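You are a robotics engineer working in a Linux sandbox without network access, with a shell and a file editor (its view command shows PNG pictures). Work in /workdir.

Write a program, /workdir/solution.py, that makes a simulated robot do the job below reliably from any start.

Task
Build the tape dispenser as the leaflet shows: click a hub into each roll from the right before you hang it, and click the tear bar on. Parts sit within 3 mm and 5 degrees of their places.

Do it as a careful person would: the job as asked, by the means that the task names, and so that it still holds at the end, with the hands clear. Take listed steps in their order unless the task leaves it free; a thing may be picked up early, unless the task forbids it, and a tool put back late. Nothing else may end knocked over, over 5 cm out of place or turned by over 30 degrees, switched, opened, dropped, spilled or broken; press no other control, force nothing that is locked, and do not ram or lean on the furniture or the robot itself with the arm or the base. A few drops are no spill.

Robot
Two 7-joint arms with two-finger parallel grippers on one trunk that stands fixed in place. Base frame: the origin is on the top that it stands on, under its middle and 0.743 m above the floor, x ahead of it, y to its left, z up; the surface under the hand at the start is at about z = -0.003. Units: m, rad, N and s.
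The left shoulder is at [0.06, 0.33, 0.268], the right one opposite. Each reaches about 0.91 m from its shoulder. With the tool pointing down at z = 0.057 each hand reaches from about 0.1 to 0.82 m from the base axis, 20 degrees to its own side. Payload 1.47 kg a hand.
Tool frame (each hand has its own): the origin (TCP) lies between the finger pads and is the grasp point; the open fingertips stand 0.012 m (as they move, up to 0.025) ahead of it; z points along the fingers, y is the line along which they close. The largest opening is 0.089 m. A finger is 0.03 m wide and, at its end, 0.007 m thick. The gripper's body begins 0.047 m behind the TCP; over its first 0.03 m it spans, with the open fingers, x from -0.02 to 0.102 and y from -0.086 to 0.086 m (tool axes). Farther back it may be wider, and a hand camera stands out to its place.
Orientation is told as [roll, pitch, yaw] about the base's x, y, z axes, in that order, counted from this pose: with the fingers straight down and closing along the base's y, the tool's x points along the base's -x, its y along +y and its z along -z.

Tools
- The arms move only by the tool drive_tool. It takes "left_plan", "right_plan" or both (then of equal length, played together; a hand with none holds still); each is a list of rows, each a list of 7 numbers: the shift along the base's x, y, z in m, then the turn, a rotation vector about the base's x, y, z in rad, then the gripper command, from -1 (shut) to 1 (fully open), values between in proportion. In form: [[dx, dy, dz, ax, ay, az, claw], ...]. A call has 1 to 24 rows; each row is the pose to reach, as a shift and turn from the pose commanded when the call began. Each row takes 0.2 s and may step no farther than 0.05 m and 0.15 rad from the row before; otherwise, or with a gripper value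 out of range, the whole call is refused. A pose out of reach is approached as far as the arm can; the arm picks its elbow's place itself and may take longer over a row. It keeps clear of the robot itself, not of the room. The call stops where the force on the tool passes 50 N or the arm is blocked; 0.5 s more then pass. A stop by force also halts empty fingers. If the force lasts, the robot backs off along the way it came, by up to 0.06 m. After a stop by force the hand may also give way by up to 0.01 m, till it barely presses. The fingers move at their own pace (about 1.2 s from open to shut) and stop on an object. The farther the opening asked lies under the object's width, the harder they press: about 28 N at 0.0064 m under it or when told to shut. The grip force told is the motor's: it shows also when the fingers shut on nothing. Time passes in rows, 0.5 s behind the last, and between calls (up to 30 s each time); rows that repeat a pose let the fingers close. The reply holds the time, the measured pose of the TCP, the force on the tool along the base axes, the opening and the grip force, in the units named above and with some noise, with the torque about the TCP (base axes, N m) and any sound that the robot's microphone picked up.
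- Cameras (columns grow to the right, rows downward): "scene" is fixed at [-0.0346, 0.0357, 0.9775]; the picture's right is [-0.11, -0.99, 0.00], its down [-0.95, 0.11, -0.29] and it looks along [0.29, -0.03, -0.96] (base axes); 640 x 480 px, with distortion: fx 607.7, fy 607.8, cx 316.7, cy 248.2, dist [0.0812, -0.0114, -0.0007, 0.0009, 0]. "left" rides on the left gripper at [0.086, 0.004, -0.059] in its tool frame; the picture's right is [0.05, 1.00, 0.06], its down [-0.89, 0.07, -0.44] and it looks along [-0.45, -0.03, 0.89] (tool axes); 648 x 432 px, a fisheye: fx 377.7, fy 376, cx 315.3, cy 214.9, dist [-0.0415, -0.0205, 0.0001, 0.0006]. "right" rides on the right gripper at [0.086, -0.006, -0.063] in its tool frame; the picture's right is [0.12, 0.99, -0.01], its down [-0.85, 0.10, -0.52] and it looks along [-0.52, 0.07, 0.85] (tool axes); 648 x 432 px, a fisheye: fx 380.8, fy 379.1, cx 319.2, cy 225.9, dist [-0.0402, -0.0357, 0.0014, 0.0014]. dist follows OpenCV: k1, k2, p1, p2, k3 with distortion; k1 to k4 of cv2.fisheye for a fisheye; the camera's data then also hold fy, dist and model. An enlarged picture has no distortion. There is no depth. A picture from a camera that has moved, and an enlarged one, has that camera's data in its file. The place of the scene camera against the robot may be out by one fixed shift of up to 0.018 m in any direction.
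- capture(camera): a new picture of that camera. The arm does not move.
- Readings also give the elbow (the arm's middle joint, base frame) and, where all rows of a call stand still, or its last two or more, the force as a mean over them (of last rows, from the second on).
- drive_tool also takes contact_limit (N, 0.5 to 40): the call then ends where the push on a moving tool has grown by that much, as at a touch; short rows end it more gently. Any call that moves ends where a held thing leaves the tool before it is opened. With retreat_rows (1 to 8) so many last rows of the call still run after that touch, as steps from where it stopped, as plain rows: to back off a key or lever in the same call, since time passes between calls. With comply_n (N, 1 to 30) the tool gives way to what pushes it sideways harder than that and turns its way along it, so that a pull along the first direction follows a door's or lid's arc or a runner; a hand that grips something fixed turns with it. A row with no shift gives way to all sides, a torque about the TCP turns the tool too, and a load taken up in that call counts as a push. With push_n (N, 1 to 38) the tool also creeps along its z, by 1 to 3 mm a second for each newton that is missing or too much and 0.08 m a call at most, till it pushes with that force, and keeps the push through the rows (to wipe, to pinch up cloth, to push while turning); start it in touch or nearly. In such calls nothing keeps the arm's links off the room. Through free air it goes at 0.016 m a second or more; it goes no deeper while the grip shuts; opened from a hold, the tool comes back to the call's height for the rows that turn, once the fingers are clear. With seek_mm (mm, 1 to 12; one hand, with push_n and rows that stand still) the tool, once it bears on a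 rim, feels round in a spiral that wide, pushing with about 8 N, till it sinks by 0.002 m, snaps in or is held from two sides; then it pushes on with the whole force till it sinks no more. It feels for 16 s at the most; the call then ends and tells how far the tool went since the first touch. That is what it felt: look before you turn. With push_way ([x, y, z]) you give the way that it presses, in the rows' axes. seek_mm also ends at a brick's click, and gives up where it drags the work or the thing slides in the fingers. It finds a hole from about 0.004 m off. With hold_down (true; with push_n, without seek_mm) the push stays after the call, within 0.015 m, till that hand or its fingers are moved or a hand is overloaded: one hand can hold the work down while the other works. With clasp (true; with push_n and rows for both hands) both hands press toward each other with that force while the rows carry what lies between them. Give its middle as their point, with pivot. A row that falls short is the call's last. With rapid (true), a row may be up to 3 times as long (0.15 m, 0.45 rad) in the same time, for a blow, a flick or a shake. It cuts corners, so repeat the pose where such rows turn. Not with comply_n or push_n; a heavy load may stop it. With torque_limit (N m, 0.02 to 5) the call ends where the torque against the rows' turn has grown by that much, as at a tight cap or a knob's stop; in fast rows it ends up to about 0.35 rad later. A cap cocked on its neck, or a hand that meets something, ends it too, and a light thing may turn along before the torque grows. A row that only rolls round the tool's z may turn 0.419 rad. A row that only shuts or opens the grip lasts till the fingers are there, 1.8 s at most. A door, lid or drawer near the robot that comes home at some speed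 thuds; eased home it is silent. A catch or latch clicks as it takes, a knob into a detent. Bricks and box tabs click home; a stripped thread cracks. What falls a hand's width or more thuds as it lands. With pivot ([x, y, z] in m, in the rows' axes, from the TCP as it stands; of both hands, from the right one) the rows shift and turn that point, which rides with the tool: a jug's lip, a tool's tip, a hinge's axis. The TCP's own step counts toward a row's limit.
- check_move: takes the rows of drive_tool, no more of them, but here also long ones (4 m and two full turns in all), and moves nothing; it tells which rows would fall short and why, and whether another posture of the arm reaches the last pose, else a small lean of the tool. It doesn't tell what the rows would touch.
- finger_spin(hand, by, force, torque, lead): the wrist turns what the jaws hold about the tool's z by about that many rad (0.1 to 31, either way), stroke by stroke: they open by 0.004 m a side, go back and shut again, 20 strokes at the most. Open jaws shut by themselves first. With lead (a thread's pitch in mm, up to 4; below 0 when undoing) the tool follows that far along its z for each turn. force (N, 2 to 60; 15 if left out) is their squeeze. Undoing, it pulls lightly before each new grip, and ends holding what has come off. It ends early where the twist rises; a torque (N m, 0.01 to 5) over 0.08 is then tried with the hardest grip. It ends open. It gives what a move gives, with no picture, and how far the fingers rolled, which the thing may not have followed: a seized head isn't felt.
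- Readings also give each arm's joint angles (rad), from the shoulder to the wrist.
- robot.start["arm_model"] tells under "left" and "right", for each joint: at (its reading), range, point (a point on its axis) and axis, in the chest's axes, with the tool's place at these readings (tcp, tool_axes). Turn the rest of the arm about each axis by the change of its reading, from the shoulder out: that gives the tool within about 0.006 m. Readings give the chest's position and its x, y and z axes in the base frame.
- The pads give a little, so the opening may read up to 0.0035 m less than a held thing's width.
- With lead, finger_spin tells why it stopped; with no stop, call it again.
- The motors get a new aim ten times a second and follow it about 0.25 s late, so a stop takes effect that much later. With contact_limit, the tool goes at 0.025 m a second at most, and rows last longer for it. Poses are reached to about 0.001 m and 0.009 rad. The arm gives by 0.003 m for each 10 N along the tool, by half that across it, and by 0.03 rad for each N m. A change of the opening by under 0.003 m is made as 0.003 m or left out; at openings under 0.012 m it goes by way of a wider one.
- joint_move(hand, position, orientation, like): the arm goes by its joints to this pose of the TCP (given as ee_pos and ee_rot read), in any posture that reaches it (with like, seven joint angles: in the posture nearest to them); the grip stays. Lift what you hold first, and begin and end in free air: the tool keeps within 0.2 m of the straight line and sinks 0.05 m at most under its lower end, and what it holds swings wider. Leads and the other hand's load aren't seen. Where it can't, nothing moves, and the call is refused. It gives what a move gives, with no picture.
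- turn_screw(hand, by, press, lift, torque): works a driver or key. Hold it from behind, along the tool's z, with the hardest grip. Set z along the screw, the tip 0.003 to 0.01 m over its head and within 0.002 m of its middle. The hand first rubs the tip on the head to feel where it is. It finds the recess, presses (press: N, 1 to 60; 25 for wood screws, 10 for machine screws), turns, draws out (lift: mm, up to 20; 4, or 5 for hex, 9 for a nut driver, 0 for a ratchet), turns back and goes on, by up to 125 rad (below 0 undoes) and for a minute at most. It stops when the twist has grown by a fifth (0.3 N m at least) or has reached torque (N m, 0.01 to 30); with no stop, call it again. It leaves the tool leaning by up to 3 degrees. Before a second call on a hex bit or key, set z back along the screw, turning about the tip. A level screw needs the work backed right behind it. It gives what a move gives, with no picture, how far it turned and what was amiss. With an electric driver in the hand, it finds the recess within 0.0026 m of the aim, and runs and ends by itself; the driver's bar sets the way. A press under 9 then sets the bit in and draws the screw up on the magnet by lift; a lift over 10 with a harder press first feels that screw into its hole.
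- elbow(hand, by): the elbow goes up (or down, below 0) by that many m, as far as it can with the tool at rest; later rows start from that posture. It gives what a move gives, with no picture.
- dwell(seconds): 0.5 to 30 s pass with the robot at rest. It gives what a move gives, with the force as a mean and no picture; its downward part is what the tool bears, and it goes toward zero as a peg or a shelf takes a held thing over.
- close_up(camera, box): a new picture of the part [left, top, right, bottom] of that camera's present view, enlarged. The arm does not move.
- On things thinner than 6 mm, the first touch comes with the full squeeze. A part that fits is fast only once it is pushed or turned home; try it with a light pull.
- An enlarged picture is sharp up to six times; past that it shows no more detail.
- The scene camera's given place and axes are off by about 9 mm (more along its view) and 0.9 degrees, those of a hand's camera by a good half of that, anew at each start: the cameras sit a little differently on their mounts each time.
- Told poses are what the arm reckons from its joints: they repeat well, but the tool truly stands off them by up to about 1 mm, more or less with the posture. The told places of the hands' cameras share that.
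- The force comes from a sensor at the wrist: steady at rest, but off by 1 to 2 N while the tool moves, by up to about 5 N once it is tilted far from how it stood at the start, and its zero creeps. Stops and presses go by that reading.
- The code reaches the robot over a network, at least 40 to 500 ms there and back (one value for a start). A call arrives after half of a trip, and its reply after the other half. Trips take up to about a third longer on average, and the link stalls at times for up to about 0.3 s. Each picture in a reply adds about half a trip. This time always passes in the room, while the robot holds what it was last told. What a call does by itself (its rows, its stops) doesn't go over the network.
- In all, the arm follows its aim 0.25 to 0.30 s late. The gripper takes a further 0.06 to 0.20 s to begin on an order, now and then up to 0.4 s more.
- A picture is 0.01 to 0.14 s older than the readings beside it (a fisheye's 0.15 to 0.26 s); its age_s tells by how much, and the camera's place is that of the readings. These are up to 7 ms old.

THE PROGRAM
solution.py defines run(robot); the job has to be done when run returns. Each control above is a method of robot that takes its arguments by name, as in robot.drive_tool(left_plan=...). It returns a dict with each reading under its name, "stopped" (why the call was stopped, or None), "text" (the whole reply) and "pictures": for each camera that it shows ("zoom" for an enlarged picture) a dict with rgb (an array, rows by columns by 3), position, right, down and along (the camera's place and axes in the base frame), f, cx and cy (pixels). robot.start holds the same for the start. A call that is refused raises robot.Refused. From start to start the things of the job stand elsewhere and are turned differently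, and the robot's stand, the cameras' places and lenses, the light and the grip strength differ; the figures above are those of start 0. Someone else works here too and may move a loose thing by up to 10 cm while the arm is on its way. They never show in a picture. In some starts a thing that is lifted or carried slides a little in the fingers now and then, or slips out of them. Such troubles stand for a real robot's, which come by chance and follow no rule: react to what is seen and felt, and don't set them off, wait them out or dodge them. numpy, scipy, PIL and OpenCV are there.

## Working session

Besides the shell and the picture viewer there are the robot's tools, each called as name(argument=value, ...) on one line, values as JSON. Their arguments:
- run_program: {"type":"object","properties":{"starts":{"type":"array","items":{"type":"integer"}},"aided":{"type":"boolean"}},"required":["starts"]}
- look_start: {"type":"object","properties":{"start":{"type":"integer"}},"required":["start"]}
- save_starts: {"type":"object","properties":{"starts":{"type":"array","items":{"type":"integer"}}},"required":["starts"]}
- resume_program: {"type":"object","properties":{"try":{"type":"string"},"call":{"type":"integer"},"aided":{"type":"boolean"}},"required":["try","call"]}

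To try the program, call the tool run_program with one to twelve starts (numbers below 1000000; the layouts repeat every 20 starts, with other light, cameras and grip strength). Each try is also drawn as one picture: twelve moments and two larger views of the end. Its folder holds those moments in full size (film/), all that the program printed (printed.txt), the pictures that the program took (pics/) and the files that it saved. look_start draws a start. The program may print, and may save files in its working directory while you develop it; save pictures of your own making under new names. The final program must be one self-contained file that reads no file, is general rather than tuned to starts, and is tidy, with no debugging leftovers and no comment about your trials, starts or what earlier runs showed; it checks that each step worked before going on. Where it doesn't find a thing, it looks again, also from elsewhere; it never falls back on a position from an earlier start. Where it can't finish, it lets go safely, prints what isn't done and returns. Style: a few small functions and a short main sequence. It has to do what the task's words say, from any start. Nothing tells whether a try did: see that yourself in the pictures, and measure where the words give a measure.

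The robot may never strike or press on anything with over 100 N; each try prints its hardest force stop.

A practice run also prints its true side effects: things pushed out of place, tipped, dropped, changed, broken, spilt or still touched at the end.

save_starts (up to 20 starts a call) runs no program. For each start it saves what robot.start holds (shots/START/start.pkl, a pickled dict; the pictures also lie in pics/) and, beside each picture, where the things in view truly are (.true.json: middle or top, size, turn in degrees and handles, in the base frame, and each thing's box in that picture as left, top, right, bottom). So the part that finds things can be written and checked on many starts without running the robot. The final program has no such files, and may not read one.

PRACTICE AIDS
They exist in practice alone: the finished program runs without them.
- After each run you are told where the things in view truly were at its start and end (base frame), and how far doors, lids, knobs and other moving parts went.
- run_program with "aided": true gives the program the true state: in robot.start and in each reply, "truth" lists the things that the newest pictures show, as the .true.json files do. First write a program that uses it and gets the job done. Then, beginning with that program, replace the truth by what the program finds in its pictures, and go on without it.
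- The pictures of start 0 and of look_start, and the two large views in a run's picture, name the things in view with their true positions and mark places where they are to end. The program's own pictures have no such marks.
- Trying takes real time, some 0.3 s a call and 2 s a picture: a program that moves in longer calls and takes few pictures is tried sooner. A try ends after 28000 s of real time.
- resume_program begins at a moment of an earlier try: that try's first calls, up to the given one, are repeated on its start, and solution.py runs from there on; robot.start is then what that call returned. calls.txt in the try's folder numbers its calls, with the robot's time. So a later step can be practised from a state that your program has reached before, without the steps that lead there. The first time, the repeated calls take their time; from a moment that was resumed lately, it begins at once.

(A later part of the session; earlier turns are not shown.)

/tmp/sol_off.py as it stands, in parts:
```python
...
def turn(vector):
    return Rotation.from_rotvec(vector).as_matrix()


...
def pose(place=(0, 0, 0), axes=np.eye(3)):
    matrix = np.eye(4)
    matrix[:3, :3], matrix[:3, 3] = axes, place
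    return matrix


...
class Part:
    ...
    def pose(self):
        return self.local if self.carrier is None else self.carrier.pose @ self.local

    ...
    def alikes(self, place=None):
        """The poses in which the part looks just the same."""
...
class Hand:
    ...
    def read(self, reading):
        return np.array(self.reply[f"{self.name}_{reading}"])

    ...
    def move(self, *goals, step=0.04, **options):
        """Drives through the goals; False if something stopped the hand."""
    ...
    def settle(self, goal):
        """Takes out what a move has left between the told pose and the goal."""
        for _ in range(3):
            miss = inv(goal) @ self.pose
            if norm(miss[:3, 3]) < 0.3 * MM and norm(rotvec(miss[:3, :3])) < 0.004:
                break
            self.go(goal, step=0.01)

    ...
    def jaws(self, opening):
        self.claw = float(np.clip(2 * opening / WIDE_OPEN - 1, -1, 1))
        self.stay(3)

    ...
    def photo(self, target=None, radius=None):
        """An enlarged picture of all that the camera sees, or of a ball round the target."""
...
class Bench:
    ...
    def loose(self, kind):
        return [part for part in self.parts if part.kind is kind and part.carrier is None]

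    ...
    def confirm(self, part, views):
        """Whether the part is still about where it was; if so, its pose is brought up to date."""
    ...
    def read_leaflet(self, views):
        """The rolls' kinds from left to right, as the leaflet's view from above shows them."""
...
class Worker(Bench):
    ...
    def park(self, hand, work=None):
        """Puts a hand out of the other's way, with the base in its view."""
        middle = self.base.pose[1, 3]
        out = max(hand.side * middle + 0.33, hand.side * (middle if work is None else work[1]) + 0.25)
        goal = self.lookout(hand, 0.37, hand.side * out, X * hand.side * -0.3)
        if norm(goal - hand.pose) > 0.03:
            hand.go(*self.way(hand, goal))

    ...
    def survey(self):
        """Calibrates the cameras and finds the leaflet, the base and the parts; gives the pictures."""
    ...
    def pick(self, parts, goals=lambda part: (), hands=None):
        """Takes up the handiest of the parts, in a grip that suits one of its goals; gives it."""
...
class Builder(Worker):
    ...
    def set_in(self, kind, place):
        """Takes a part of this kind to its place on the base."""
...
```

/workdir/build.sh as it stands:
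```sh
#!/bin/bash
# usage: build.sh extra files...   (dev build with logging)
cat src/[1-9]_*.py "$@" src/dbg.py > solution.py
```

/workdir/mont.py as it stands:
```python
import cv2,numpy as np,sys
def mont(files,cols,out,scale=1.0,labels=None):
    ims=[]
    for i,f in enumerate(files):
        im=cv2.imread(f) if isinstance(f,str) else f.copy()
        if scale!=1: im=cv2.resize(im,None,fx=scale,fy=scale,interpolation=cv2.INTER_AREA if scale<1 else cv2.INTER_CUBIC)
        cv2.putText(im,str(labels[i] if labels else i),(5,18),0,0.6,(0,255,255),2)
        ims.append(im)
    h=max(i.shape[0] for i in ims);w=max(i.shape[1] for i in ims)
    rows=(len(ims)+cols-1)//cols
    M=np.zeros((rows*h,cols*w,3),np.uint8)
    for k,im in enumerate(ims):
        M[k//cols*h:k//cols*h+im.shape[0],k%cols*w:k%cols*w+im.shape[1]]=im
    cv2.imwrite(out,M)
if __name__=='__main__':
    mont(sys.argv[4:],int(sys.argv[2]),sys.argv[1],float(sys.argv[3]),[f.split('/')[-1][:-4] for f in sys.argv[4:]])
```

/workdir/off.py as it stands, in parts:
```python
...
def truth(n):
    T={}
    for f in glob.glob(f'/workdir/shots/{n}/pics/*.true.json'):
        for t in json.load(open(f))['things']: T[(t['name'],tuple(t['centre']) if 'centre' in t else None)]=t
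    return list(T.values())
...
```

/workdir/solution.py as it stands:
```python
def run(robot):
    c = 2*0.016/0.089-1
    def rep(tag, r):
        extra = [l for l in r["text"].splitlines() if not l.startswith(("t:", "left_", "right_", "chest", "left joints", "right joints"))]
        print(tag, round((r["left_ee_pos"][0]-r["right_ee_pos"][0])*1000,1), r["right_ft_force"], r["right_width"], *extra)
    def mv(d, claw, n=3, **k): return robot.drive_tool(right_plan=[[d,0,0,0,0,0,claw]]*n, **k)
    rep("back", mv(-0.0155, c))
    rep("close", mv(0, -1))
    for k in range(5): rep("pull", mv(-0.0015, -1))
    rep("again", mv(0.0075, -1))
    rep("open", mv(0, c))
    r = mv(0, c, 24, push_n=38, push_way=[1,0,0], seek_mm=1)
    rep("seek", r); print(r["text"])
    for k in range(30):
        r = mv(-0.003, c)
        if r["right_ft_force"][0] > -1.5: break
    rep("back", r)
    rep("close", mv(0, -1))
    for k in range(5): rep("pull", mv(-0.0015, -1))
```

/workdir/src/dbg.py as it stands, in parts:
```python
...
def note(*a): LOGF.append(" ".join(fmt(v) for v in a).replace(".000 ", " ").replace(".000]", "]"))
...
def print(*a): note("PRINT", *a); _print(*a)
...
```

View /workdir/v/a.png

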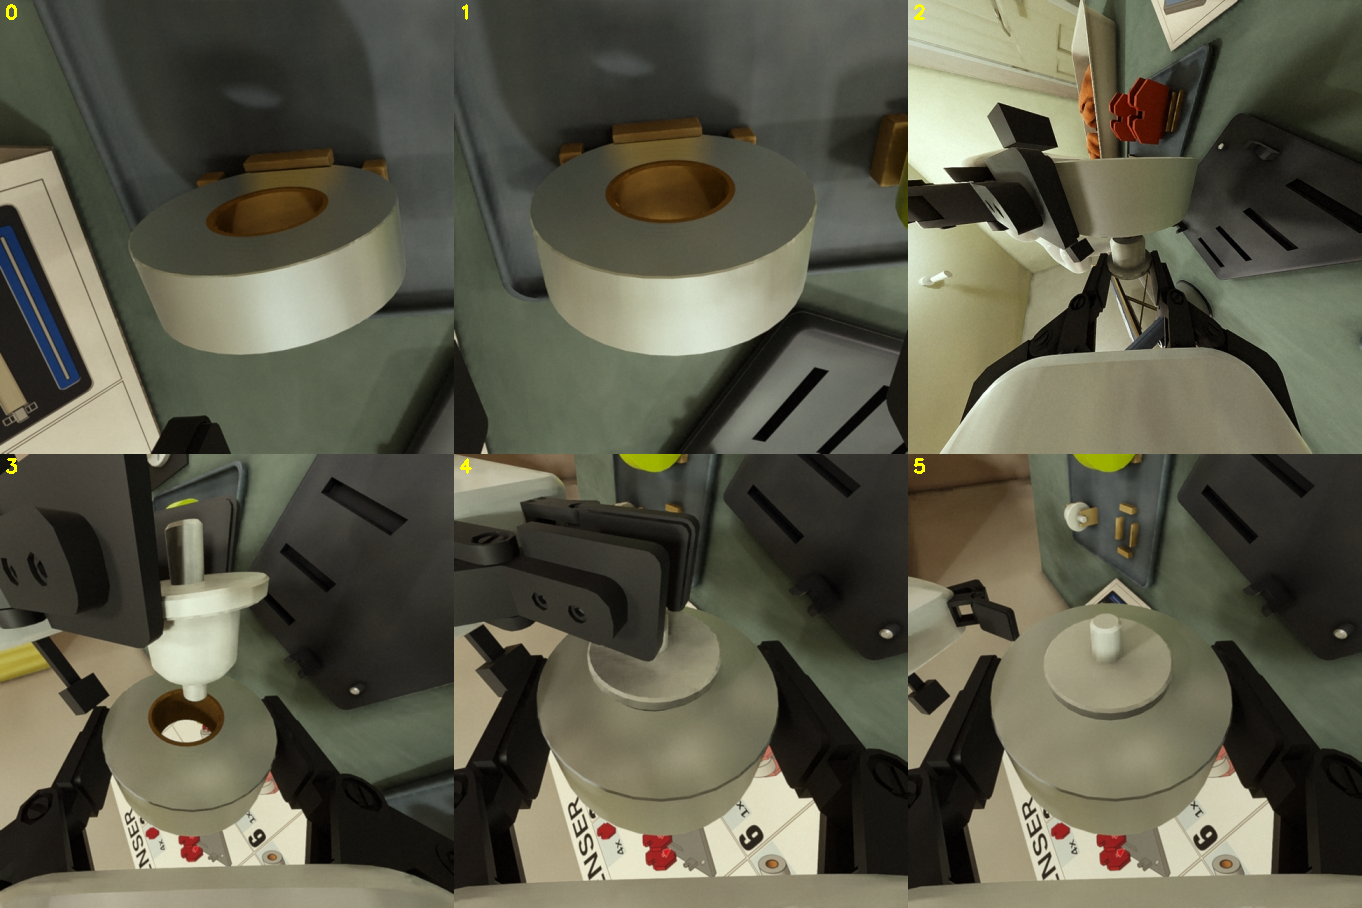

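```bash
cd /workdir && for r in 008_start12 008_start17 008_start4 009_start0 009_start3 009_start5 010_start7 012_start9; do echo $r; grep "END hub" runs/$r/log.txt; done; python3 -c "
from off import *
for n in (0,7):
    print([(t['centre'],t['yaw']) for t in truth(n) if 'hub' in t['name']])
"; ls v | head -50; grep -n "#" runs/011_start7/log.txt | sed -n 1,30p | cut -c1-130
```

```text
008_start12
008_start17
008_start4
009_start0
END hub [368.668 -320.067 30.747] [-0.128 0.992 -0.017] 0.977
END hub [255.568 -333.592 29.989] [-0.121 0.993 -0.007] 0.977
009_start3
END hub [213.378 -271.140 26.193] [0.125 0.992 -0.009] 0.932
END hub [321.200 -284.995 25.403] [0.138 0.990 -0.007] 0.932
009_start5
END hub [355.335 -327.475 24.982] [-0.132 0.991 -0.017] 0.927
END hub [462.828 -312.300 25.290] [-0.131 0.991 -0.012] 0.927
010_start7
END hub [345.182 -328.249 29.978] [0.086 0.996 -0.009] 1.025
END hub [226.096 -317.920 29.835] [-0.084 -0.996 0.016] 1.025
012_start9
[([0.368, -0.321, 0.029], -173.0), ([0.255, -0.334, 0.029], 7.0)]
[([0.345, -0.327, 0.03], -5.0), ([0.227, -0.317, 0.03], 175.0)]
a.png
b.png
s17.png
s3.png
s7.png
2:  #1 r 2.100 [359.600 -39.500 299.800] [-0.002 0.051 0] F [0.1, -0.1, 0.1] w 88.900 q [0.9, -0.2, -0.2, 2.0, 0.0, 1.3, -2.4] 
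4:  #3 r 4.200 [310.100 -120.100 300.300] [0.002 0.398 0.002] F [0.2, 0.1, 0.3] w 88.900 q [0.9, -0.3, -0.3, 2.1, 0.2, 1.6, -2.6] 
8:  #5 r 7.700 [390 -270.800 300] [-0.150 0.377 -0.396] F [0.1, 0.0, 0.1] w 88.900 q [0.7, -0.2, -0.5, 2.0, 0.0, 1.7, -2.6] 
12:  #7 r 14.500 [370.200 -336.500 299.800] [0.256 0.156 -0.539] F [0.1, -0.1, 0.1] w 88.900 q [0.5, -0.7, -0.6, 2.4, -0.1, 1.4, -
14:  #8 l 16.500 [360 32.400 299.400] [0 0.049 -0.002] F [-0.2, 0.2, -0.1] w 88.900 q [1.2, -0.2, -0.4, 2.0, -0.0, 1.3, -2.3] 
16:  #10 l 18.500 [310.100 112.800 300.900] [-0.002 0.402 0.002] F [0.4, -0.2, 0.1] w 88.900 q [1.2, -0.3, -0.6, 2.1, 0.1, 1.6, -2
20:  #12 l 23 [390.100 262.800 299.400] [0.140 0.375 0.370] F [0.4, -0.1, 0.2] w 88.900 q [1.0, -0.2, -0.8, 2.0, -0.0, 1.7, -2.5] 
22:  #14 l 25.600 [369.500 321.800 300.100] [-0.256 0.147 0.499] F [0.0, -0.2, 0.1] w 88.900 q [0.8, -0.8, -0.7, 2.4, -0.2, 1.4, -
37:  #17 r 58.300 [370.200 -470.200 300.300] [0.175 0.244 -0.946] F [-0.2, 0.1, 0.3] w 88.900 q [0.4, -0.5, -0.8, 2.2, -0.1, 1.5, 
39:  #20 l 63 [293.400 -213.500 145.300] [-0.003 0.003 1.478] F [-0.2, 0.1, 0.2] w 88.900 q [1.2, 0.5, 0.0, 1.6, -0.0, 1.0, -0.5] 
42:  #22 l 64.900 [357.700 -220.100 109.100] [0.057 -0.003 1.487] F [0.1, -0.2, 0.3] w 88.900 q [1.0, 0.7, 0.0, 1.4, 0.0, 1.1, -0.
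45:  #24 l 66.700 [357.700 -220.300 109.600] [0.057 -0.003 1.487] F [-0.1, -0.2, 0.4] w 88.900 q [1.0, 0.7, 0.0, 1.4, 0.0, 1.1, -0
46:  #25 l 67.800 [358.300 -221.400 100.800] [0.084 -0.010 1.487] F [-0.2, 0.0, 0.3] w 88.900 q [1.0, 0.7, 0.0, 1.4, 0.0, 1.1, -0.
47:  #26 l 69 [358.400 -220.600 100.900] [0.093 -0.010 1.487] F [-0.1, -0.1, 0.3] w 88.900 q [1.0, 0.7, 0.0, 1.4, 0.1, 1.1, -0.6] 
48:  #27 l 70.200 [358.200 -221.400 101.300] [0.091 0 1.478] F [-0.1, 0.1, 0.0] w 88.900 q [1.0, 0.7, 0.0, 1.4, 0.1, 1.1, -0.6] 
49:  #28 l 73.700 [353.300 -219.700 49.900] [0.084 -0.012 1.487] F [-0.1, -0.1, 0.3] w 88.900 q [1.0, 0.8, 0.0, 1.4, 0.0, 1.0, -0.
50:  #29 l 75.700 [353.700 -219.600 50.300] [0.084 -0.012 1.487] F [-0.1, -0.1, 0.2] w 81.600 q [1.0, 0.8, 0.0, 1.4, 0.0, 1.0, -0.
51:  #30 l 77.200 [353.300 -220 70.900] [0.084 -0.012 1.487] F [0.0, 0.0, -1.1] w 81.600 q [1.0, 0.7, 0.0, 1.4, 0.0, 1.0, -0.6] 
52:  #31 l 81.900 [370.100 323.800 299.400] [-0.258 0.153 0.502] F [-0.4, 0.0, -0.9] w 81.600 q [0.6, -0.7, -0.6, 2.4, -0.1, 1.4, 
63:  #42 r 87.100 [299 -345.800 124.900] [-0.351 -0.016 -1.654] F [0.1, 0.4, 0.1] w 88.900 q [0.3, -0.4, -0.3, 2.7, -0.1, 1.2, -1.
66:  #44 r 89.200 [245.400 -340.700 82] [-0.386 -0.003 -1.663] F [0.2, 0.3, 0.1] w 84 q [0.3, -0.4, -0.4, 2.9, -0.1, 1.1, -1.4] 
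69:  #46 r 91.600 [245.400 -340.700 82] [-0.384 -0.004 -1.663] F [0.2, 0.3, 0.1] w 53.900 q [0.3, -0.4, -0.4, 2.9, -0.1, 1.1, -1.4
70:  #47 r 92.800 [242.200 -340.800 74.800] [-0.403 0.005 -1.663] F [0.2, 0.3, 0.0] w 53.900 q [0.3, -0.4, -0.4, 2.9, -0.1, 1.1, -
71:  #48 r 94 [243 -339.800 74.800] [-0.395 0.005 -1.655] F [0.3, 0.4, 0.0] w 53.900 q [0.3, -0.4, -0.4, 2.9, -0.1, 1.0, -1.4] 
72:  #49 r 95.200 [243.300 -339.700 74.800] [-0.403 -0.005 -1.663] F [0.4, 0.3, 0.0] w 53.900 q [0.3, -0.4, -0.4, 2.9, -0.1, 1.0, 
73:  #50 r 97.800 [230.100 -339.100 45.500] [-0.396 0.005 -1.655] F [0.4, 0.4, 0.1] w 53.900 q [0.3, -0.3, -0.4, 2.9, -0.1, 0.9, -
74:  #51 r 99.800 [230.300 -339.100 45.600] [-0.396 0.005 -1.655] F [0.4, 0.4, 0.4] w 44.400 q [0.3, -0.3, -0.4, 2.9, -0.1, 0.9, -
75:  #52 r 101.400 [230.100 -339.100 65.200] [-0.396 0.005 -1.655] F [0.3, 0.2, -0.3] w 44.400 q [0.3, -0.4, -0.4, 2.9, -0.2, 1.0,
76:  #53 r 105.500 [370.100 -337.100 300.900] [0.255 0.156 -0.549] F [0.5, 0.2, -0.1] w 44.400 q [0.6, -0.7, -0.6, 2.4, -0.1, 1.4,
77:  #54 l 108.900 [330.800 4.800 188.400] [-1.054 -0.005 0.003] F [0.0, 0.3, -0.7] w 81.600 q [1.9, -1.0, -1.4, 2.9, 0.1, -0.0, -
```

```bash
cd /workdir && cat > src/t_hub.py <<'E'
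def run(robot):
    b = Builder(robot)
    order = b.read_leaflet(b.survey())
    if b.loose(BAR)[0].pose[2, 2] > 0.7:
        try: b.set_in(BAR, (0, PIN_Y, 14.5))
        except Setback as e: print(e)
    roll = max(b.loose(YELLOW) + b.loose(SILVER), key=lambda p: p.pose[0, 3] * (1 if b.loose(BAR) else -1))
    roll.put(max(roll.alikes(), key=lambda a: a[2, 2] + a[1, 0])); roll.kind = replace(roll.kind, reversible=False)
    b.pick([roll], hands=[b.left])
    hub = b.pick(b.loose(HUB), hands=[b.right])
    M = pose([0.33, 0, b.table + 0.19], turn(Z * pi))
    def tool(part, goal):
        want = np.array([0, -part.carrier.side * 0.87, -0.5])
        return max((a @ inv(part.local) for a in part.alikes(goal)), key=lambda t: t[:3, 2] @ want)
    b.park(b.right)
    b.left.go(*b.way(b.left, tool(roll, M)))
    far = tool(hub, M @ pose(X * 0.055))
    b.right.go(*b.way(b.right, far @ pose(-0.08 * Z)), far)
    for k in range(2):
        views = [b.right.photo((roll.pose + hub.pose)[:3, 3] / 2, 0.09), b.left.photo((roll.pose + hub.pose)[:3, 3] / 2, 0.09)]
        b.confirm(roll, views); b.confirm(hub, views[::-1])
        rel = inv(roll.pose) @ tool(hub, roll.pose @ pose(X * HUB_HOME * b.unit))
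        if k == 0: b.right.go(roll.pose @ pose(X * 0.032) @ rel, step=0.01)
    R = roll.pose; axis = R[:3, 0]
    at = lambda d: R @ pose(X * d * MM) @ rel
    b.right.settle(at(29))
    def rep(tag):
        b.left.reply = b.right.reply
        note(tag, (inv(roll.pose) @ b.right.pose @ inv(rel))[:3, 3] * 1000, "F", b.right.read("ft_force") @ R[:3, :3])
    for d in (18, 12, 9, 7, 5):
        b.right.move(at(d), step=0.0015, contact_limit=15); rep(f"at {d}")
    b.right.jaws(0.052); b.right.go(at(22), step=0.005); b.right.jaws(0.016)
    def both(d, claw):
        b.right.reply = robot.drive_tool(right_plan=[[*map(float, -axis * d), 0, 0, 0, claw]] * 2, left_plan=[[*map(float, axis * d), 0, 0, 0, -1]] * 2); rep("push")
        return b.right.read("ft_force") @ axis
    both(0.003, b.right.claw)
    for k in range(50):
        if both(0.001, b.right.claw) > 37: break
    while both(-0.002, b.right.claw) > 1.5: pass
    b.right.jaws(0)
    for k in range(4):
        if both(-0.001, -1) < -3.5: break
E
./build.sh src/t_hub.py
```

```text
(no output)
```

run_program(starts=[7,5,0])

```text
start 7: the program ran to its end; ended at 187 s after 111 calls; force stops 0; side effects: td roll silver is still touched; td hub1 is still touched; picture: runs/015_start7/film.png
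truly, at the start (base frame, m): tape dispenser base middle [0.271, -0.007, 0.021], turned 148.0 degrees; side plate middle [0.462, 0.283, 0.041], turned 78.0 degrees; side plate middle [0.45, 0.255, 0.041], turned 65.0 degrees; side plate middle [0.441, 0.182, 0.041], turned 78.0 degrees; side plate middle [0.429, 0.16, 0.041], turned 75.0 degrees; guide roller middle [0.356, 0.226, 0.019], turned 168.0 degrees; silver reflective tape roll middle [0.354, -0.219, 0.043], turned -5.0 degrees; yellow reflective tape roll middle [0.235, -0.209, 0.043], turned -5.0 degrees; tear bar middle [0.294, 0.211, 0.011], turned -113.0 degrees; tape hub middle [0.345, -0.327, 0.03], turned -5.0 degrees; tape hub middle [0.227, -0.317, 0.03], turned 175.0 degrees; tape dispenser leaflet middle [0.574, -0.063, 0.129], turned -100.0 degrees; reflective tape tray middle [0.29, -0.27, 0.014], turned -95.0 degrees; dispenser parts tray middle [0.381, 0.221, 0.009], turned -102.0 degrees
truly, at the end (base frame, m): tape dispenser base middle [0.271, -0.007, 0.021], turned 148.0 degrees; side plate middle [0.462, 0.283, 0.041], turned 78.0 degrees; side plate middle [0.45, 0.255, 0.041], turned 65.0 degrees; side plate middle [0.441, 0.182, 0.041], turned 78.0 degrees; side plate middle [0.429, 0.16, 0.041], turned 75.0 degrees; guide roller middle [0.356, 0.226, 0.019], turned 168.0 degrees; silver reflective tape roll middle [0.324, -0.002, 0.186], turned -90.0 degrees; yellow reflective tape roll middle [0.235, -0.209, 0.043], turned -5.0 degrees; tear bar middle [0.294, 0.211, 0.011], turned -113.0 degrees; tape hub middle [0.345, -0.327, 0.03], turned -5.0 degrees; tape hub middle [0.321, -0.002, 0.186], turned 90.0 degrees; tape dispenser leaflet middle [0.574, -0.063, 0.129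], turned -100.0 degrees; dispenser parts tray middle [0.381, 0.221, 0.009], turned -102.0 degrees; reflective tape tray middle [0.29, -0.27, 0.014], turned -95.0 degrees
real 299 cpu 43

start 5: the program ran to its end; ended at 256 s after 145 calls; force stops 0; side effects: td hub0 is still touched; td roll yellow is still touched; picture: runs/015_start5/film.png
truly, at the start (base frame, m): tape dispenser base middle [0.355, -0.066, 0.016], turned 104.0 degrees; side plate middle [0.387, 0.277, 0.034], turned 78.0 degrees; side plate middle [0.395, 0.244, 0.034], turned 77.0 degrees; side plate middle [0.385, 0.198, 0.034], turned 77.0 degrees; side plate middle [0.374, 0.153, 0.034], turned 77.0 degrees; guide roller middle [0.307, 0.239, 0.014], turned -13.0 degrees; silver reflective tape roll middle [0.449, -0.216, 0.037], turned 8.0 degrees; yellow reflective tape roll middle [0.342, -0.23, 0.037], turned 8.0 degrees; tear bar middle [0.265, 0.255, 0.013], turned 80.0 degrees; tape hub middle [0.463, -0.313, 0.025], turned 8.0 degrees; tape hub middle [0.356, -0.327, 0.025], turned 8.0 degrees; reflective tape tray middle [0.403, -0.274, 0.011], turned -82.0 degrees; dispenser parts tray middle [0.33, 0.234, 0.006], turned -103.0 degrees; tape dispenser leaflet middle [0.623, -0.011, 0.126], turned -79.0 degrees; small orange t-shirt middle [0.423, 0.557, 0.029], its own corners (two of the hem, then the upper outer ends) [[0.395, 0.544, -0.001], [0.423, 0.54, -0.001], [0.499, 0.483, -0.001], [0.396, 0.655, -0.001]], the middle of its top edge [0.462, 0.592, 0.0], 20% lying open; ironing tub middle [0.336, 0.547, 0.032], turned -82.0 degrees
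truly, at the end (base frame, m): tape dispenser base middle [0.355, -0.066, 0.016], turned 105.0 degrees; side plate middle [0.387, 0.277, 0.034], turned 78.0 degrees; side plate middle [0.395, 0.244, 0.034], turned 77.0 degrees; side plate middle [0.385, 0.198, 0.034], turned 77.0 degrees; side plate middle [0.374, 0.153, 0.034], turned 77.0 degrees; guide roller middle [0.307, 0.239, 0.014], turned -13.0 degrees; silver reflective tape roll middle [0.449, -0.216, 0.037], turned 8.0 degrees; yellow reflective tape roll middle [0.326, -0.002, 0.184], turned -91.0 degrees; tear bar middle [0.421, -0.049, 0.024], turned 105.0 degrees; tape hub middle [0.323, -0.002, 0.184], turned 89.0 degrees; tape hub middle [0.356, -0.327, 0.025], turned 8.0 degrees; dispenser parts tray middle [0.33, 0.234, 0.006], turned -103.0 degrees; tape dispenser leaflet middle [0.623, -0.011, 0.126], turned -79.0 degrees; reflective tape tray middle [0.403, -0.274, 0.011], turned -82.0 degrees
the left hand did not arrive (None)
real 382 cpu 42

start 0: the program ran to its end; ended at 209 s after 129 calls; force stops 0; side effects: td hub0 is still touched; td roll yellow is still touched; picture: runs/015_start0/film.png
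truly, at the start (base frame, m): tape dispenser base middle [0.278, -0.043, 0.021], turned 19.0 degrees; side plate middle [0.371, 0.329, 0.04], turned 88.0 degrees; side plate middle [0.36, 0.26, 0.04], turned 96.0 degrees; side plate middle [0.367, 0.231, 0.04], turned 88.0 degrees; side plate middle [0.367, 0.167, 0.04], turned 88.0 degrees; guide roller middle [0.279, 0.259, 0.019], turned 178.0 degrees; silver reflective tape roll middle [0.356, -0.219, 0.042], turned 7.0 degrees; yellow reflective tape roll middle [0.243, -0.232, 0.042], turned 7.0 degrees; tear bar middle [0.231, 0.257, 0.017], turned 84.0 degrees; tape hub middle [0.368, -0.321, 0.029], turned -173.0 degrees; tape hub middle [0.255, -0.334, 0.029], turned 7.0 degrees; tape dispenser leaflet middle [0.561, -0.001, 0.13], turned -91.0 degrees; dispenser parts tray middle [0.304, 0.258, 0.01], turned -92.0 degrees; reflective tape tray middle [0.306, -0.279, 0.015], turned -83.0 degrees; small orange t-shirt middle [0.478, 0.537, 0.032], its own corners (two of the hem, then the upper outer ends) [[0.448, 0.53, 0.002], [0.474, 0.52, 0.002], [0.539, 0.45, 0.002], [0.469, 0.638, 0.002]], the middle of its top edge [0.522, 0.564, 0.003], 20% lying open; ironing tub middle [0.39, 0.543, 0.034], turned -93.0 degrees
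truly, at the end (base frame, m): tape dispenser base middle [0.278, -0.043, 0.021], turned 19.0 degrees; side plate middle [0.371, 0.329, 0.04], turned 88.0 degrees; side plate middle [0.36, 0.26, 0.04], turned 96.0 degrees; side plate middle [0.367, 0.231, 0.04], turned 88.0 degrees; side plate middle [0.367, 0.167, 0.04], turned 88.0 degrees; guide roller middle [0.279, 0.259, 0.019], turned 178.0 degrees; silver reflective tape roll middle [0.356, -0.219, 0.042], turned 7.0 degrees; yellow reflective tape roll middle [0.335, -0.006, 0.186], turned -98.0 degrees; tear bar middle [0.32, -0.151, 0.01], turned -172.0 degrees; tape hub middle [0.297, 0.002, 0.19], turned 106.0 degrees; tape hub middle [0.255, -0.334, 0.029], turned 7.0 degrees; tape dispenser leaflet middle [0.561, -0.001, 0.13], turned -91.0 degrees; dispenser parts tray middle [0.304, 0.258, 0.01], turned -92.0 degrees; reflective tape tray middle [0.306, -0.279, 0.015], turned -83.0 degrees
the left hand did not arrive (None)
real 320 cpu 42
```

```bash
cd /workdir && for s in 7 5 0; do echo == $s; grep -i "^push\|^at \|sound\|click\|SHORT\|PRINT" runs/015_start$s/log.txt | cut -c1-200 | awk '{ if ($1=="push") printf "%s/%s ", $2, $6; else print}'; echo; done; grep -B12 PRINT runs/015_start5/log.txt | cut -c1-330;  grep -B22 PRINT runs/015_start0/log.txt | cut -c1-250
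```

```text
== 7
reach left [0.354 -0.220 0.050] left hand would fall short: row 5, 6, 7 (row 5: joint 7 at its end (1 is at the shoulder); short by 0.017 m and 0.82 rad; another posture of the arm reaches the last po
reach left [0.356 -0.220 0.050] left hand would fall short: row 5, 6, 7 (row 5: joint 7 at its end (1 is at the shoulder); short by 0.018 m and 0.855 rad; another posture of the arm reaches the last p
reach right [0.224 -0.340 0.046] right hand would fall short: row 6, 7 (row 6: joint 2, 7 at its end (1 is at the shoulder); short by 0.005 m and 0.454 rad; another posture of the arm reaches the last
reach right [0.219 -0.340 0.045] right hand would fall short: row 6, 7 (row 6: the arm would meet the robot's body; short by 0.017 m and 1.902 rad; no clear posture reaches the last pose from here; it
reach right [0.230 -0.341 0.045] right hand would fall short: row 6, 7 (row 6: joint 2, 7 at its end (1 is at the shoulder); short by 0.003 m and 0.297 rad; another posture of the arm reaches the last
reach right [0.214 -0.339 0.043] right hand would fall short: row 5, 6, 7 (row 5: the arm would meet the robot's body; short by 0.031 m and 0.489 rad; no clear posture reaches the last pose from here)
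reach right [0.347 -0.306 0.046] right hand would fall short: row 6, 7 (row 6: joint 2, 7 at its end (1 is at the shoulder); short by 0.003 m and 0.349 rad; another posture of the arm reaches the last
reach right [0.224 -0.340 0.046] right hand would fall short: row 4 (row 4: joint 2, 4 at its end (1 is at the shoulder); short by 0.013 m and 0.0 rad; another posture of the arm reaches the last pose
reach right [0.353 -0.306 0.045] right hand would fall short: row 6, 7 (row 6: joint 2, 7 at its end (1 is at the shoulder); short by 0.002 m and 0.279 rad; another posture of the arm reaches the last
reach right [0.342 -0.305 0.045] right hand would fall short: row 6, 7 (row 6: joint 2, 7 at its end (1 is at the shoulder); short by 0.003 m and 0.401 rad; another posture of the arm reaches the last
reach right [0.219 -0.340 0.045] right hand would fall short: row 3, 4 (row 3: joint 2, 4 at its end (1 is at the shoulder); short by 0.032 m and 0.105 rad; no clear posture reaches the last pose from
at 18 [19.932 1.533 -1.119] F [2.184 1.745 -0.395]
at 12 [11.141 1.948 -1.277] F [0.969 2.873 -1.344]
at 9 [9.411 1.884 -1.069] F [1.355 3.704 -2.369]
at 7 [7.928 1.992 -1.168] F [1.352 3.611 -3.002]
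at 5 [5.499 1.945 -1.053] F [1.847 3.953 -3.387]
[15.920/[-0.399 [13.621/[-0.400 [11.725/[-0.199 [9.821/[-0.199 [8.453/[1.301 [8.281/[2.700 [8.250/[4.600 [8.098/[6.790 [8.176/[8.695 [8.228/[10.692 [8.292/[12.786 [8.224/[14.887 [8.036/[17.875 [7.962/[18.878 [8.046/[21.468 [8.072/[22.366 [7.760/[25.265 [7.909/[26.656 [8.009/[29.163 [7.968/[30.666 [7.833/[33.253 [6.546/[33.943 [6.610/[36.351 [6.752/[37.351 [6.643/[33.652 [6.524/[30.354 [6.588/[25.761 [6.595/[22.166 [6.775/[18.376 [6.750/[14.379 [6.837/[10.089 [6.934/[5.890 [6.924/[1.902 [9.463/[-0.299 [9.624/[-3.001 [9.683/[-4.593 
== 5
SHORT tear bar [0.430 -0.583 2.823]
SHORT tear bar [0.930 -0.983 1.423]
PRINT the left hand did not arrive (None)
at 18 [18.638 -0.074 -0.075] F [0.398 0.478 -1.332]
at 12 [11.440 0.522 -1.572] F [-0.203 0.312 -1.871]
at 9 [10.813 0.042 -0.935] F [1.194 1.382 -3.683]
at 7 [8.230 0.517 -1.125] F [1.293 0.446 -3.839]
at 5 [7.102 0.467 -1.159] F [1.493 1.621 -4.349]
[15.987/[-0.301 [12.888/[-0.201 [11.486/[-0.301 [8.588/[0.200 [8.386/[0.600 [8.270/[3 [8.218/[3.700 [8.148/[4.800 [8.138/[5.899 [8.093/[7.301 [8.064/[8.899 [7.975/[10 [8.049/[10.901 [7.994/[12.501 [7.973/[13.902 [7.731/[15.003 [7.743/[16.001 [7.725/[17.602 [7.755/[18.302 [7.615/[20.003 [7.375/[21.405 [7.423/[23.005 [7.599/[24.105 [7.471/[26.204 [7.517/[27.508 [7.700/[28.907 [7.620/[29.307 [6.649/[30.407 [6.491/[31.608 [6.583/[32.909 [6.662/[34.507 [6.401/[35.909 [6.358/[37.107 [6.370/[34.409 [6.145/[31.307 [6.502/[29.007 [6.321/[27.205 [6.310/[24.505 [6.359/[21.305 [6.354/[18.904 [6.552/[16.001 [6.529/[13.201 [6.609/[10.499 [6.608/[7.900 [6.493/[5.500 [6.499/[3.299 [6.748/[-0.100 [7.502/[-1.703 [7.668/[-2.801 [7.729/[-4.902 
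== 0
SHORT tear bar [0.516 -0.943 12.491]
SHORT tear bar [1.916 -2.843 11.591]
PRINT the left hand did not arrive (None)
at 18 [32.093 -1.491 -0.916] F [14.895 2.319 1.880]
at 12 [31.849 -1.368 -1.163] F [24.699 4.402 4.723]
at 9 [28.396 -1.460 -5.969] F [28.361 5.098 -0.009]
at 7 [15.121 3.659 -12.801] F [22.178 7.169 -9.733]
at 5 [14.823 3.615 -12.536] F [18.435 7.103 -15.984]
[14.253/[7.355 [13.596/[7.557 [13.513/[8.859 [13.494/[10.460 [13.371/[11.960 [13.270/[14.051 [13.101/[15.051 [13.085/[16.455 [12.910/[18.443 [12.897/[19.639 [12.680/[21.329 [12.214/[22.917 [12.049/[24.239 [12.236/[25.620 [12.305/[27.412 [12.189/[28.718 [12.216/[30.517 [12.056/[31.211 [11.927/[33.303 [11.590/[35.004 [11.267/[35.599 [10.807/[36.984 [10.285/[38.382 [10.076/[35.291 [4.222/[28.411 [4.183/[24.811 [4.673/[22.115 [4.880/[18.830 [5.020/[15.533 [5.106/[12.529 [5.432/[9.739 [5.791/[6.858 [6.188/[3.655 [7.776/[1.782 [10.524/[0.381 [12.929/[0.386 [14.431/[-0.116 [17.682/[0.998 [19.785/[0.502 
  #40 l 93.100 [418.600 -49.200 54.600] [-0.009 -0.005 1.826] F [-0.2, 0.0, -0.5] w 16.800 q [0.9, 0.4, -0.1, 2.0, 0.0, 0.7, -0.5] 
  #41 l 94.400 [419.100 -50.600 54.200] [-0.009 -0.006 1.817] F [0.0, 0.0, -0.6] w 16.800 q [0.9, 0.4, -0.1, 2.0, 0.0, 0.7, -0.5] 
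KEYS {'stopped in row 2 (left hand)': "the force on the tool changed by as much as was asked; the commanded pose now lies on the row's line, as far along as the tool got"}
  #42 l 95.600 [419.400 -49.700 51.900] [-0.002 0 1.826] F [0.1, -0.8, 0.3] w 16.800 q [0.9, 0.4, -0.1, 2.0, 0.0, 0.7, -0.5] {'contact_limit': 5} stopped in row 2 (left hand): the force on the tool changed by as much as was asked; the commanded pose now lies on the row's line, as far along as the tool got
KEYS {'stopped in row 12 (left hand)': "the force on the tool changed by as much as was asked; the commanded pose now lies on the row's line, as far along as the tool got"}
  #43 l 98.900 [419.300 -50.200 42.700] [-0.007 0.002 1.822] F [0.3, -1.1, 0.9] w 16.800 q [0.9, 0.4, -0.1, 2.0, 0.0, 0.7, -0.5] {'contact_limit': 5} stopped in row 12 (left hand): the force on the tool changed by as much as was asked; the commanded pose now lies on the row's line, as far along as the tool got
SHORT tear bar [0.430 -0.583 2.823]
KEYS {'heard': 'snap'}
  #44 l 101.300 [419.800 -50.600 41.300] [-0.005 0 1.820] F [-10.1, 9.0, 29.3] w 16.800 q [0.9, 0.4, -0.1, 2.0, 0.0, 0.7, -0.5] {'push_n': 30} heard: snap
SHORT tear bar [0.930 -0.983 1.423]
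  #45 l 103.700 [419.600 -50.400 41.300] [-0.007 0 1.822] F [-0.1, -0.1, 0.3] w 27.200 q [0.9, 0.4, -0.1, 2.0, 0.0, 0.7, -0.5] 
  #46 l 105.500 [418.900 -49.200 86.900] [-0.007 0.002 1.822] F [-0.1, 0.0, -0.1] w 27.200 q [0.9, 0.4, -0.1, 2.0, 0.0, 0.8, -0.5] 
PRINT the left hand did not arrive (None)
  #29 l 73.100 [300.100 -109.300 180.200] [0.002 -0.003 -2.807] F [0.1, 0.4, -0.9] w 17.600 q [1.5, 0.2, -0.5, 2.0, 0.1, 1.0, 1.3] 
  view 10 right
  view 11 left
confirm base [0.370 0.778] [311 432] [1.646 -1.167 -1.002] [-0 -0 -0.002]
hold tear bar [0.704 0.741 0.647] [0.326 0.784] [80 327] [0.353 -0.402 1.767] [-0.009 0.007 -0.003]
  #32 l 79.300 [302.700 -110.900 65.600] [-0.008 -0.007 -2.815] F [0.0, 0.0, -0.5] w 17.600 q [1.5, 0.4, -0.4, 2.1, 0.3, 0.7, 1.2] {'contact_limit': 6}
  view 12 right
  view 13 left
confirm base [0.140 0.870] [162 388] [0.663 -0.436 -0.934] [-0.001 -0.001 0.004]
hold tear bar [0.570 0.789 0.838] [0.641 0.914] [150 296] [-2.168 -0.043 2.353] [0 0.013 0.004]
  #35 l 81 [305.700 -111.100 67.500] [-0.012 -0.016 -2.807] F [0.1, 0.1, -0.9] w 17.600 q [1.5, 0.4, -0.4, 2.1, 0.3, 0.7, 1.2] {'contact_limit': 6}
  #36 l 82.100 [305.600 -109.900 63.800] [-0.005 -0.019 -2.808] F [0.0, 0.0, -0.7] w 17.600 q [1.5, 0.4, -0.4, 2.1, 0.3, 0.7, 1.2] 
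  #37 l 83.100 [305.200 -110.800 64.300] [-0.014 -0.015 -2.806] F [0.2, 0.0, -0.7] w 17.600 q [1.5, 0.4, -0.4, 2.1, 0.3, 0.7, 1.2] 
  #38 l 84.200 [305.400 -110.400 63.700] [-0.011 -0.028 -2.807] F [-0.2, 0.0, -0.8] w 17.600 q [1.5, 0.4, -0.4, 2.1, 0.3, 0.7, 1.2] 
  #39 l 85.200 [305.700 -111.100 61.800] [-0.005 -0.014 -2.805] F [-1.0, 0.8, 3.1] w 17.600 q [1.5, 0.4, -0.4, 2.1, 0.3, 0.7, 1.2] {'contact_limit': 5}
KEYS {'stopped in row 4 (left hand)': "the force on the tool changed by as much as was asked; the commanded pose now lies on the row's line, as far along as the tool got"}
  #40 l 86.600 [306 -111.400 61.900] [-0.007 -0.016 -2.805] F [0.5, 0.3, 0.0] w 17.600 q [1.5, 0.4, -0.4, 2.1, 0.3, 0.7, 1.2] {'contact_limit': 5} stopped in row 4 (left hand): the force on the tool changed by as much as was asked; the commanded pose
SHORT tear bar [0.516 -0.943 12.491]
  #41 l 88.900 [307.400 -113.300 61] [-0.005 -0.016 -2.810] F [-5.2, 8.6, 29.5] w 17.600 q [1.5, 0.4, -0.4, 2.1, 0.3, 0.7, 1.2] {'push_n': 30}
SHORT tear bar [1.916 -2.843 11.591]
  #42 l 91 [307.500 -113 60.900] [-0.007 -0.016 -2.808] F [0.2, 0.2, -0.1] w 27.200 q [1.5, 0.4, -0.4, 2.1, 0.3, 0.7, 1.2] 
  #43 l 92.600 [306 -110.100 106.300] [-0.007 -0.016 -2.810] F [0.4, 0.1, -0.1] w 27.200 q [1.5, 0.3, -0.5, 2.1, 0.2, 0.8, 1.2] 
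PRINT the left hand did not arrive (None)
```

```bash
cd /workdir && grep -h "heard" runs/015_start*/log.txt | cut -c1-170; grep -h "calibrate\|measure" runs/015_start*/log.txt; grep -B14 "^at 18" runs/015_start0/log.txt | cut -c1-170; grep "confirm" runs/015_start5/log.txt | tail -4;  grep "confirm" runs/015_start7/log.txt | tail -4
cat > solution.py <<'E'
import numpy as np
def run(robot):
    def mv(row, n=2): 
        r = robot.drive_tool(left_plan=[list(row)+[1]]*n); return np.array(r["left_ee_pos"])*1000, np.array(r["left_ee_rot"])*1000
    mv([-0.05,0,0,0,0,0],3)
    print("x", [round(mv([0.00025,0,0,0,0,0])[0][0],1) for k in range(10)])
    print("x back", [round(mv([-0.00025,0,0,0,0,0])[0][0],1) for k in range(8)])
    out = []
    for k in range(8):
        mv([0,0,0.01,0,0,0]); out.append(round(mv([0.00025,0,-0.01,0,0,0])[0][0],1))
    print("x with z", out)
    out = []
    for k in range(8):
        mv([0.005,0,0,0,0,0]); out.append(round(mv([0.00025-0.005,0,0,0,0,0])[0][0],1))
    print("x from afar", out)
    print("yaw", [round(mv([0,0,0,0,0,0.002])[1][2]) for k in range(12)])
    out = []
    for k in range(8):
        mv([0,0,0,0,0,0.05]); out.append(round(mv([0,0,0,0,0,0.002-0.05])[1][2]))
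    print("yaw from afar", out)
    print("pitch", [round(mv([0,0,0,0,0.002,0])[1][1]) for k in range(12)])
E
```

```text
KEYS {'heard': 'snap'}
  #44 l 101.300 [419.800 -50.600 41.300] [-0.005 0 1.820] F [-10.1, 9.0, 29.3] w 16.800 q [0.9, 0.4, -0.1, 2.0, 0.0, 0.7, -0.5] {'push_n': 30} heard: snap
  #122 l 227.100 [321.900 14.100 188.900] [-1.054 -0.007 0.040] F [30.8, 1.6, -10.2] w 73.900 q [1.8, -1.0, -1.6, 2.9, -0.6, -0.0, -2.3]  heard: snap
KEYS {'heard': 'snap'}
  #96 l 168.700 [323 11 189.300] [1.052 0.011 -3.110] F [34.5, 1.9, -11.5] w 81.600 q [0.8, -0.3, -0.2, 2.8, 1.6, 0.7, -0.7]  heard: snap
calibrate left [0.943 0.938 0.544 0.337] [1.913 2.517 -2.175] [-9.870 -10.226 7.643] [1.074 1.029 0.911]
calibrate right [0.922 0.593 0.923 0.474] [-3.106 3.603 4.801] [-4.159 -4.023 10.058] [0.958 1.056 0.990]
measure [0.789 0.745 0.741 0.844 0.783 0.805 0.936 0.450] [-0.001 -0.001 0 0 -0.001 0.001 0.001]
calibrate left [0.920 0.545 0.385 0.542] [5.567 0.710 3.460] [-2.124 -2.369 1.742] [0.942 1.010 1.054]
calibrate right [0.932 0.620 0.562 0.585] [1.761 3.925 -6.437] [-5.910 0.029 3.584] [0.983 0.994 1.023]
measure [0.812 0.840 0.756 0.737 0.831 0.764 0.849 0.816] [0 0.001 0.001 -0 0.001 -0 -0.007]
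calibrate right [0.927 0.920 0.620 0.572] [-5.515 -2.161 -0.155] [-1.381 2.184 -1.105] [0.946 0.961 1.109]
calibrate left [0.943 0.934 0.355 0.413] [8.571 2.616 -3.306] [-2.093 -2.304 -3.114] [0.944 0.963 1.108]
measure [0.686 0.777 0.856 0.810 0.731 0.699 0.674 0.528] [-0 0 -0 -0.001 0.001 -0.001 0.005]
  #73 r 145.600 [253.400 -15.300 198.400] [1.040 -0.002 -0.005] F [-0.6, -0.1, -0.5] w 43.200 q [1.7, -1.0, -1.2, 3.1, -0.1, -0.1, -2.6] 
  view 18 right
  view 19 left
confirm yellow roll [0.138 0.221] [100 254] [1.438 0.480 0.644] [-0.036 0.004 -0.006]
confirm hub [0 0.703] [0 235] [-0.048 0.140 -0.255] [0.002 -0.005 0.002]
  #76 r 147.400 [274.300 -14.800 198.200] [1.040 -0.002 -0.005] F [-0.6, -0.1, -0.4] w 43.200 q [1.7, -1.0, -1.2, 3.0, -0.1, -0.0, -2.6] 
  view 20 right
  view 21 left
confirm yellow roll [0.172 0.211] [44 254] [1.156 0.205 0.289] [-0.027 0.001 -0.001]
confirm hub [0.243 0.679] [41 235] [-0.045 0.392 0.078] [0.014 -0 0.001]
  #79 r 148.800 [276 -14.700 197.800] [1.022 0.009 -0.008] F [-4.1, 0.1, 0.2] w 43.200 q [1.7, -1.0, -1.2, 3.0, -0.1, -0.0, -2.6] 
  #80 r 149.800 [276.400 -15.200 198.200] [1.019 0 -0.009] F [-4.5, 1.0, -0.6] w 43.200 q [1.7, -1.0, -1.2, 3.0, -0.1, -0.0, -2.6] 
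  #81 r 150.900 [277.100 -15 198.100] [1.026 0.007 -0.009] F [-5.8, 0.8, -0.1] w 43.200 q [1.7, -1.0, -1.2, 3.0, -0.1, -0.0, -2.6] 
  #82 r 153.300 [281.900 -13.900 197.600] [1.023 0.004 0.005] F [-14.9, 0.6, 2.9] w 43.200 q [1.7, -1.0, -1.2, 3.0, -0.1, 0.0, -2.6] {'contact_limit': 15}
at 18 [32.093 -1.491 -0.916] F [14.895 2.319 1.880]
confirm yellow roll [0.243 0.676] [77 244] [-0.002 -0.647 -0.475] [-0.034 0.001 -0]
confirm hub [0.862 0.741] [212 212] [0.932 -0.509 -0.316] [0.004 -0.012 0.007]
confirm yellow roll [0.210 0.600] [69 206] [0.107 0.068 -0.014] [-0.002 -0.002 0.001]
confirm hub [0.835 0.709] [191 220] [-0.886 0.585 0.161] [0.005 -0 0.002]
confirm silver roll [0.674 0.781] [91 254] [-0.426 0.094 -0.145] [-0.007 -0.003 -0.008]
confirm hub [0 0.570] [0 145] [-0.711 2.220 0.195] [0.022 0.005 0.001]
confirm silver roll [0.891 0.772] [196 254] [-0.100 -0.105 -0.014] [0.009 0.002 0.004]
confirm hub [0.174 0.178] [40 50] [-2.282 1.391 -1.277] [0.052 0.009 -0.059]
```

resume_program(try="015_start0", call=1)

```text
start 0: the program ran to its end; ended at 97 s after 91 calls; force stops 0; side effects: none; picture: runs/016_start0/film.png
truly, at the start (base frame, m): tape dispenser base middle [0.278, -0.043, 0.021], turned 19.0 degrees; side plate middle [0.371, 0.329, 0.04], turned 88.0 degrees; side plate middle [0.36, 0.26, 0.04], turned 96.0 degrees; side plate middle [0.367, 0.231, 0.04], turned 88.0 degrees; side plate middle [0.367, 0.167, 0.04], turned 88.0 degrees; guide roller middle [0.279, 0.259, 0.019], turned 178.0 degrees; silver reflective tape roll middle [0.356, -0.219, 0.042], turned 7.0 degrees; yellow reflective tape roll middle [0.243, -0.232, 0.042], turned 7.0 degrees; tear bar middle [0.231, 0.257, 0.017], turned 84.0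 degrees; tape hub middle [0.368, -0.321, 0.029], turned -173.0 degrees; tape hub middle [0.255, -0.334, 0.029], turned 7.0 degrees; tape dispenser leaflet middle [0.561, -0.001, 0.13], turned -91.0 degrees; dispenser parts tray middle [0.304, 0.258, 0.01], turned -92.0 degrees; reflective tape tray middle [0.306, -0.279, 0.015], turned -83.0 degrees; small orange t-shirt middle [0.478, 0.537, 0.032], its own corners (two of the hem, then the upper outer ends) [[0.448, 0.53, 0.002], [0.474, 0.52, 0.002], [0.539, 0.45, 0.002], [0.469, 0.638, 0.002]], the middle of its top edge [0.522, 0.564, 0.003], 20% lying open; ironing tub middle [0.39, 0.543, 0.034], turned -93.0 degrees
truly, at the end (base frame, m): tape dispenser base middle [0.278, -0.043, 0.021], turned 19.0 degrees; side plate middle [0.371, 0.329, 0.04], turned 88.0 degrees; side plate middle [0.36, 0.26, 0.04], turned 96.0 degrees; side plate middle [0.367, 0.231, 0.04], turned 88.0 degrees; side plate middle [0.367, 0.167, 0.04], turned 88.0 degrees; guide roller middle [0.279, 0.259, 0.019], turned 178.0 degrees; silver reflective tape roll middle [0.356, -0.219, 0.042], turned 7.0 degrees; yellow reflective tape roll middle [0.243, -0.232, 0.042], turned 7.0 degrees; tear bar middle [0.231, 0.257, 0.017], turned 84.0 degrees; tape hub middle [0.368, -0.321, 0.029], turned -173.0 degrees; tape hub middle [0.255, -0.334, 0.029], turned 7.0 degrees; reflective tape tray middle [0.306, -0.279, 0.015], turned -83.0 degrees; tape dispenser leaflet middle [0.561, -0.001, 0.13], turned -91.0 degrees; dispenser parts tray middle [0.304, 0.258, 0.01], turned -92.0 degrees
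x [np.float64(310.0), np.float64(310.0), np.float64(310.0), np.float64(311.1), np.float64(311.1), np.float64(311.1), np.float64(311.1), np.float64(311.1), np.float64(312.1), np.float64(312.1)]
x back [np.float64(312.1), np.float64(312.1), np.float64(311.0), np.float64(311.1), np.float64(311.1), np.float64(311.1), np.float64(311.1), np.float64(309.9)]
x with z [np.float64(310.8), np.float64(310.4), np.float64(310.7), np.float64(311.1), np.float64(311.4), np.float64(311.4), np.float64(311.5), np.float64(311.8)]
x from afar [np.float64(312.4), np.float64(312.5), np.float64(312.8), np.float64(312.9), np.float64(312.9), np.float64(313.5), np.float64(313.0), np.float64(314.0)]
yaw [-2, -2, 9, 7, 7, 7, 16, 16, 16, 16, 16, 25]
yaw from afar [30, 26, 32, 30, 33, 35, 37, 44]
pitch [47, 47, 56, 56, 56, 56, 64, 64, 64, 64, 64, 73]
```

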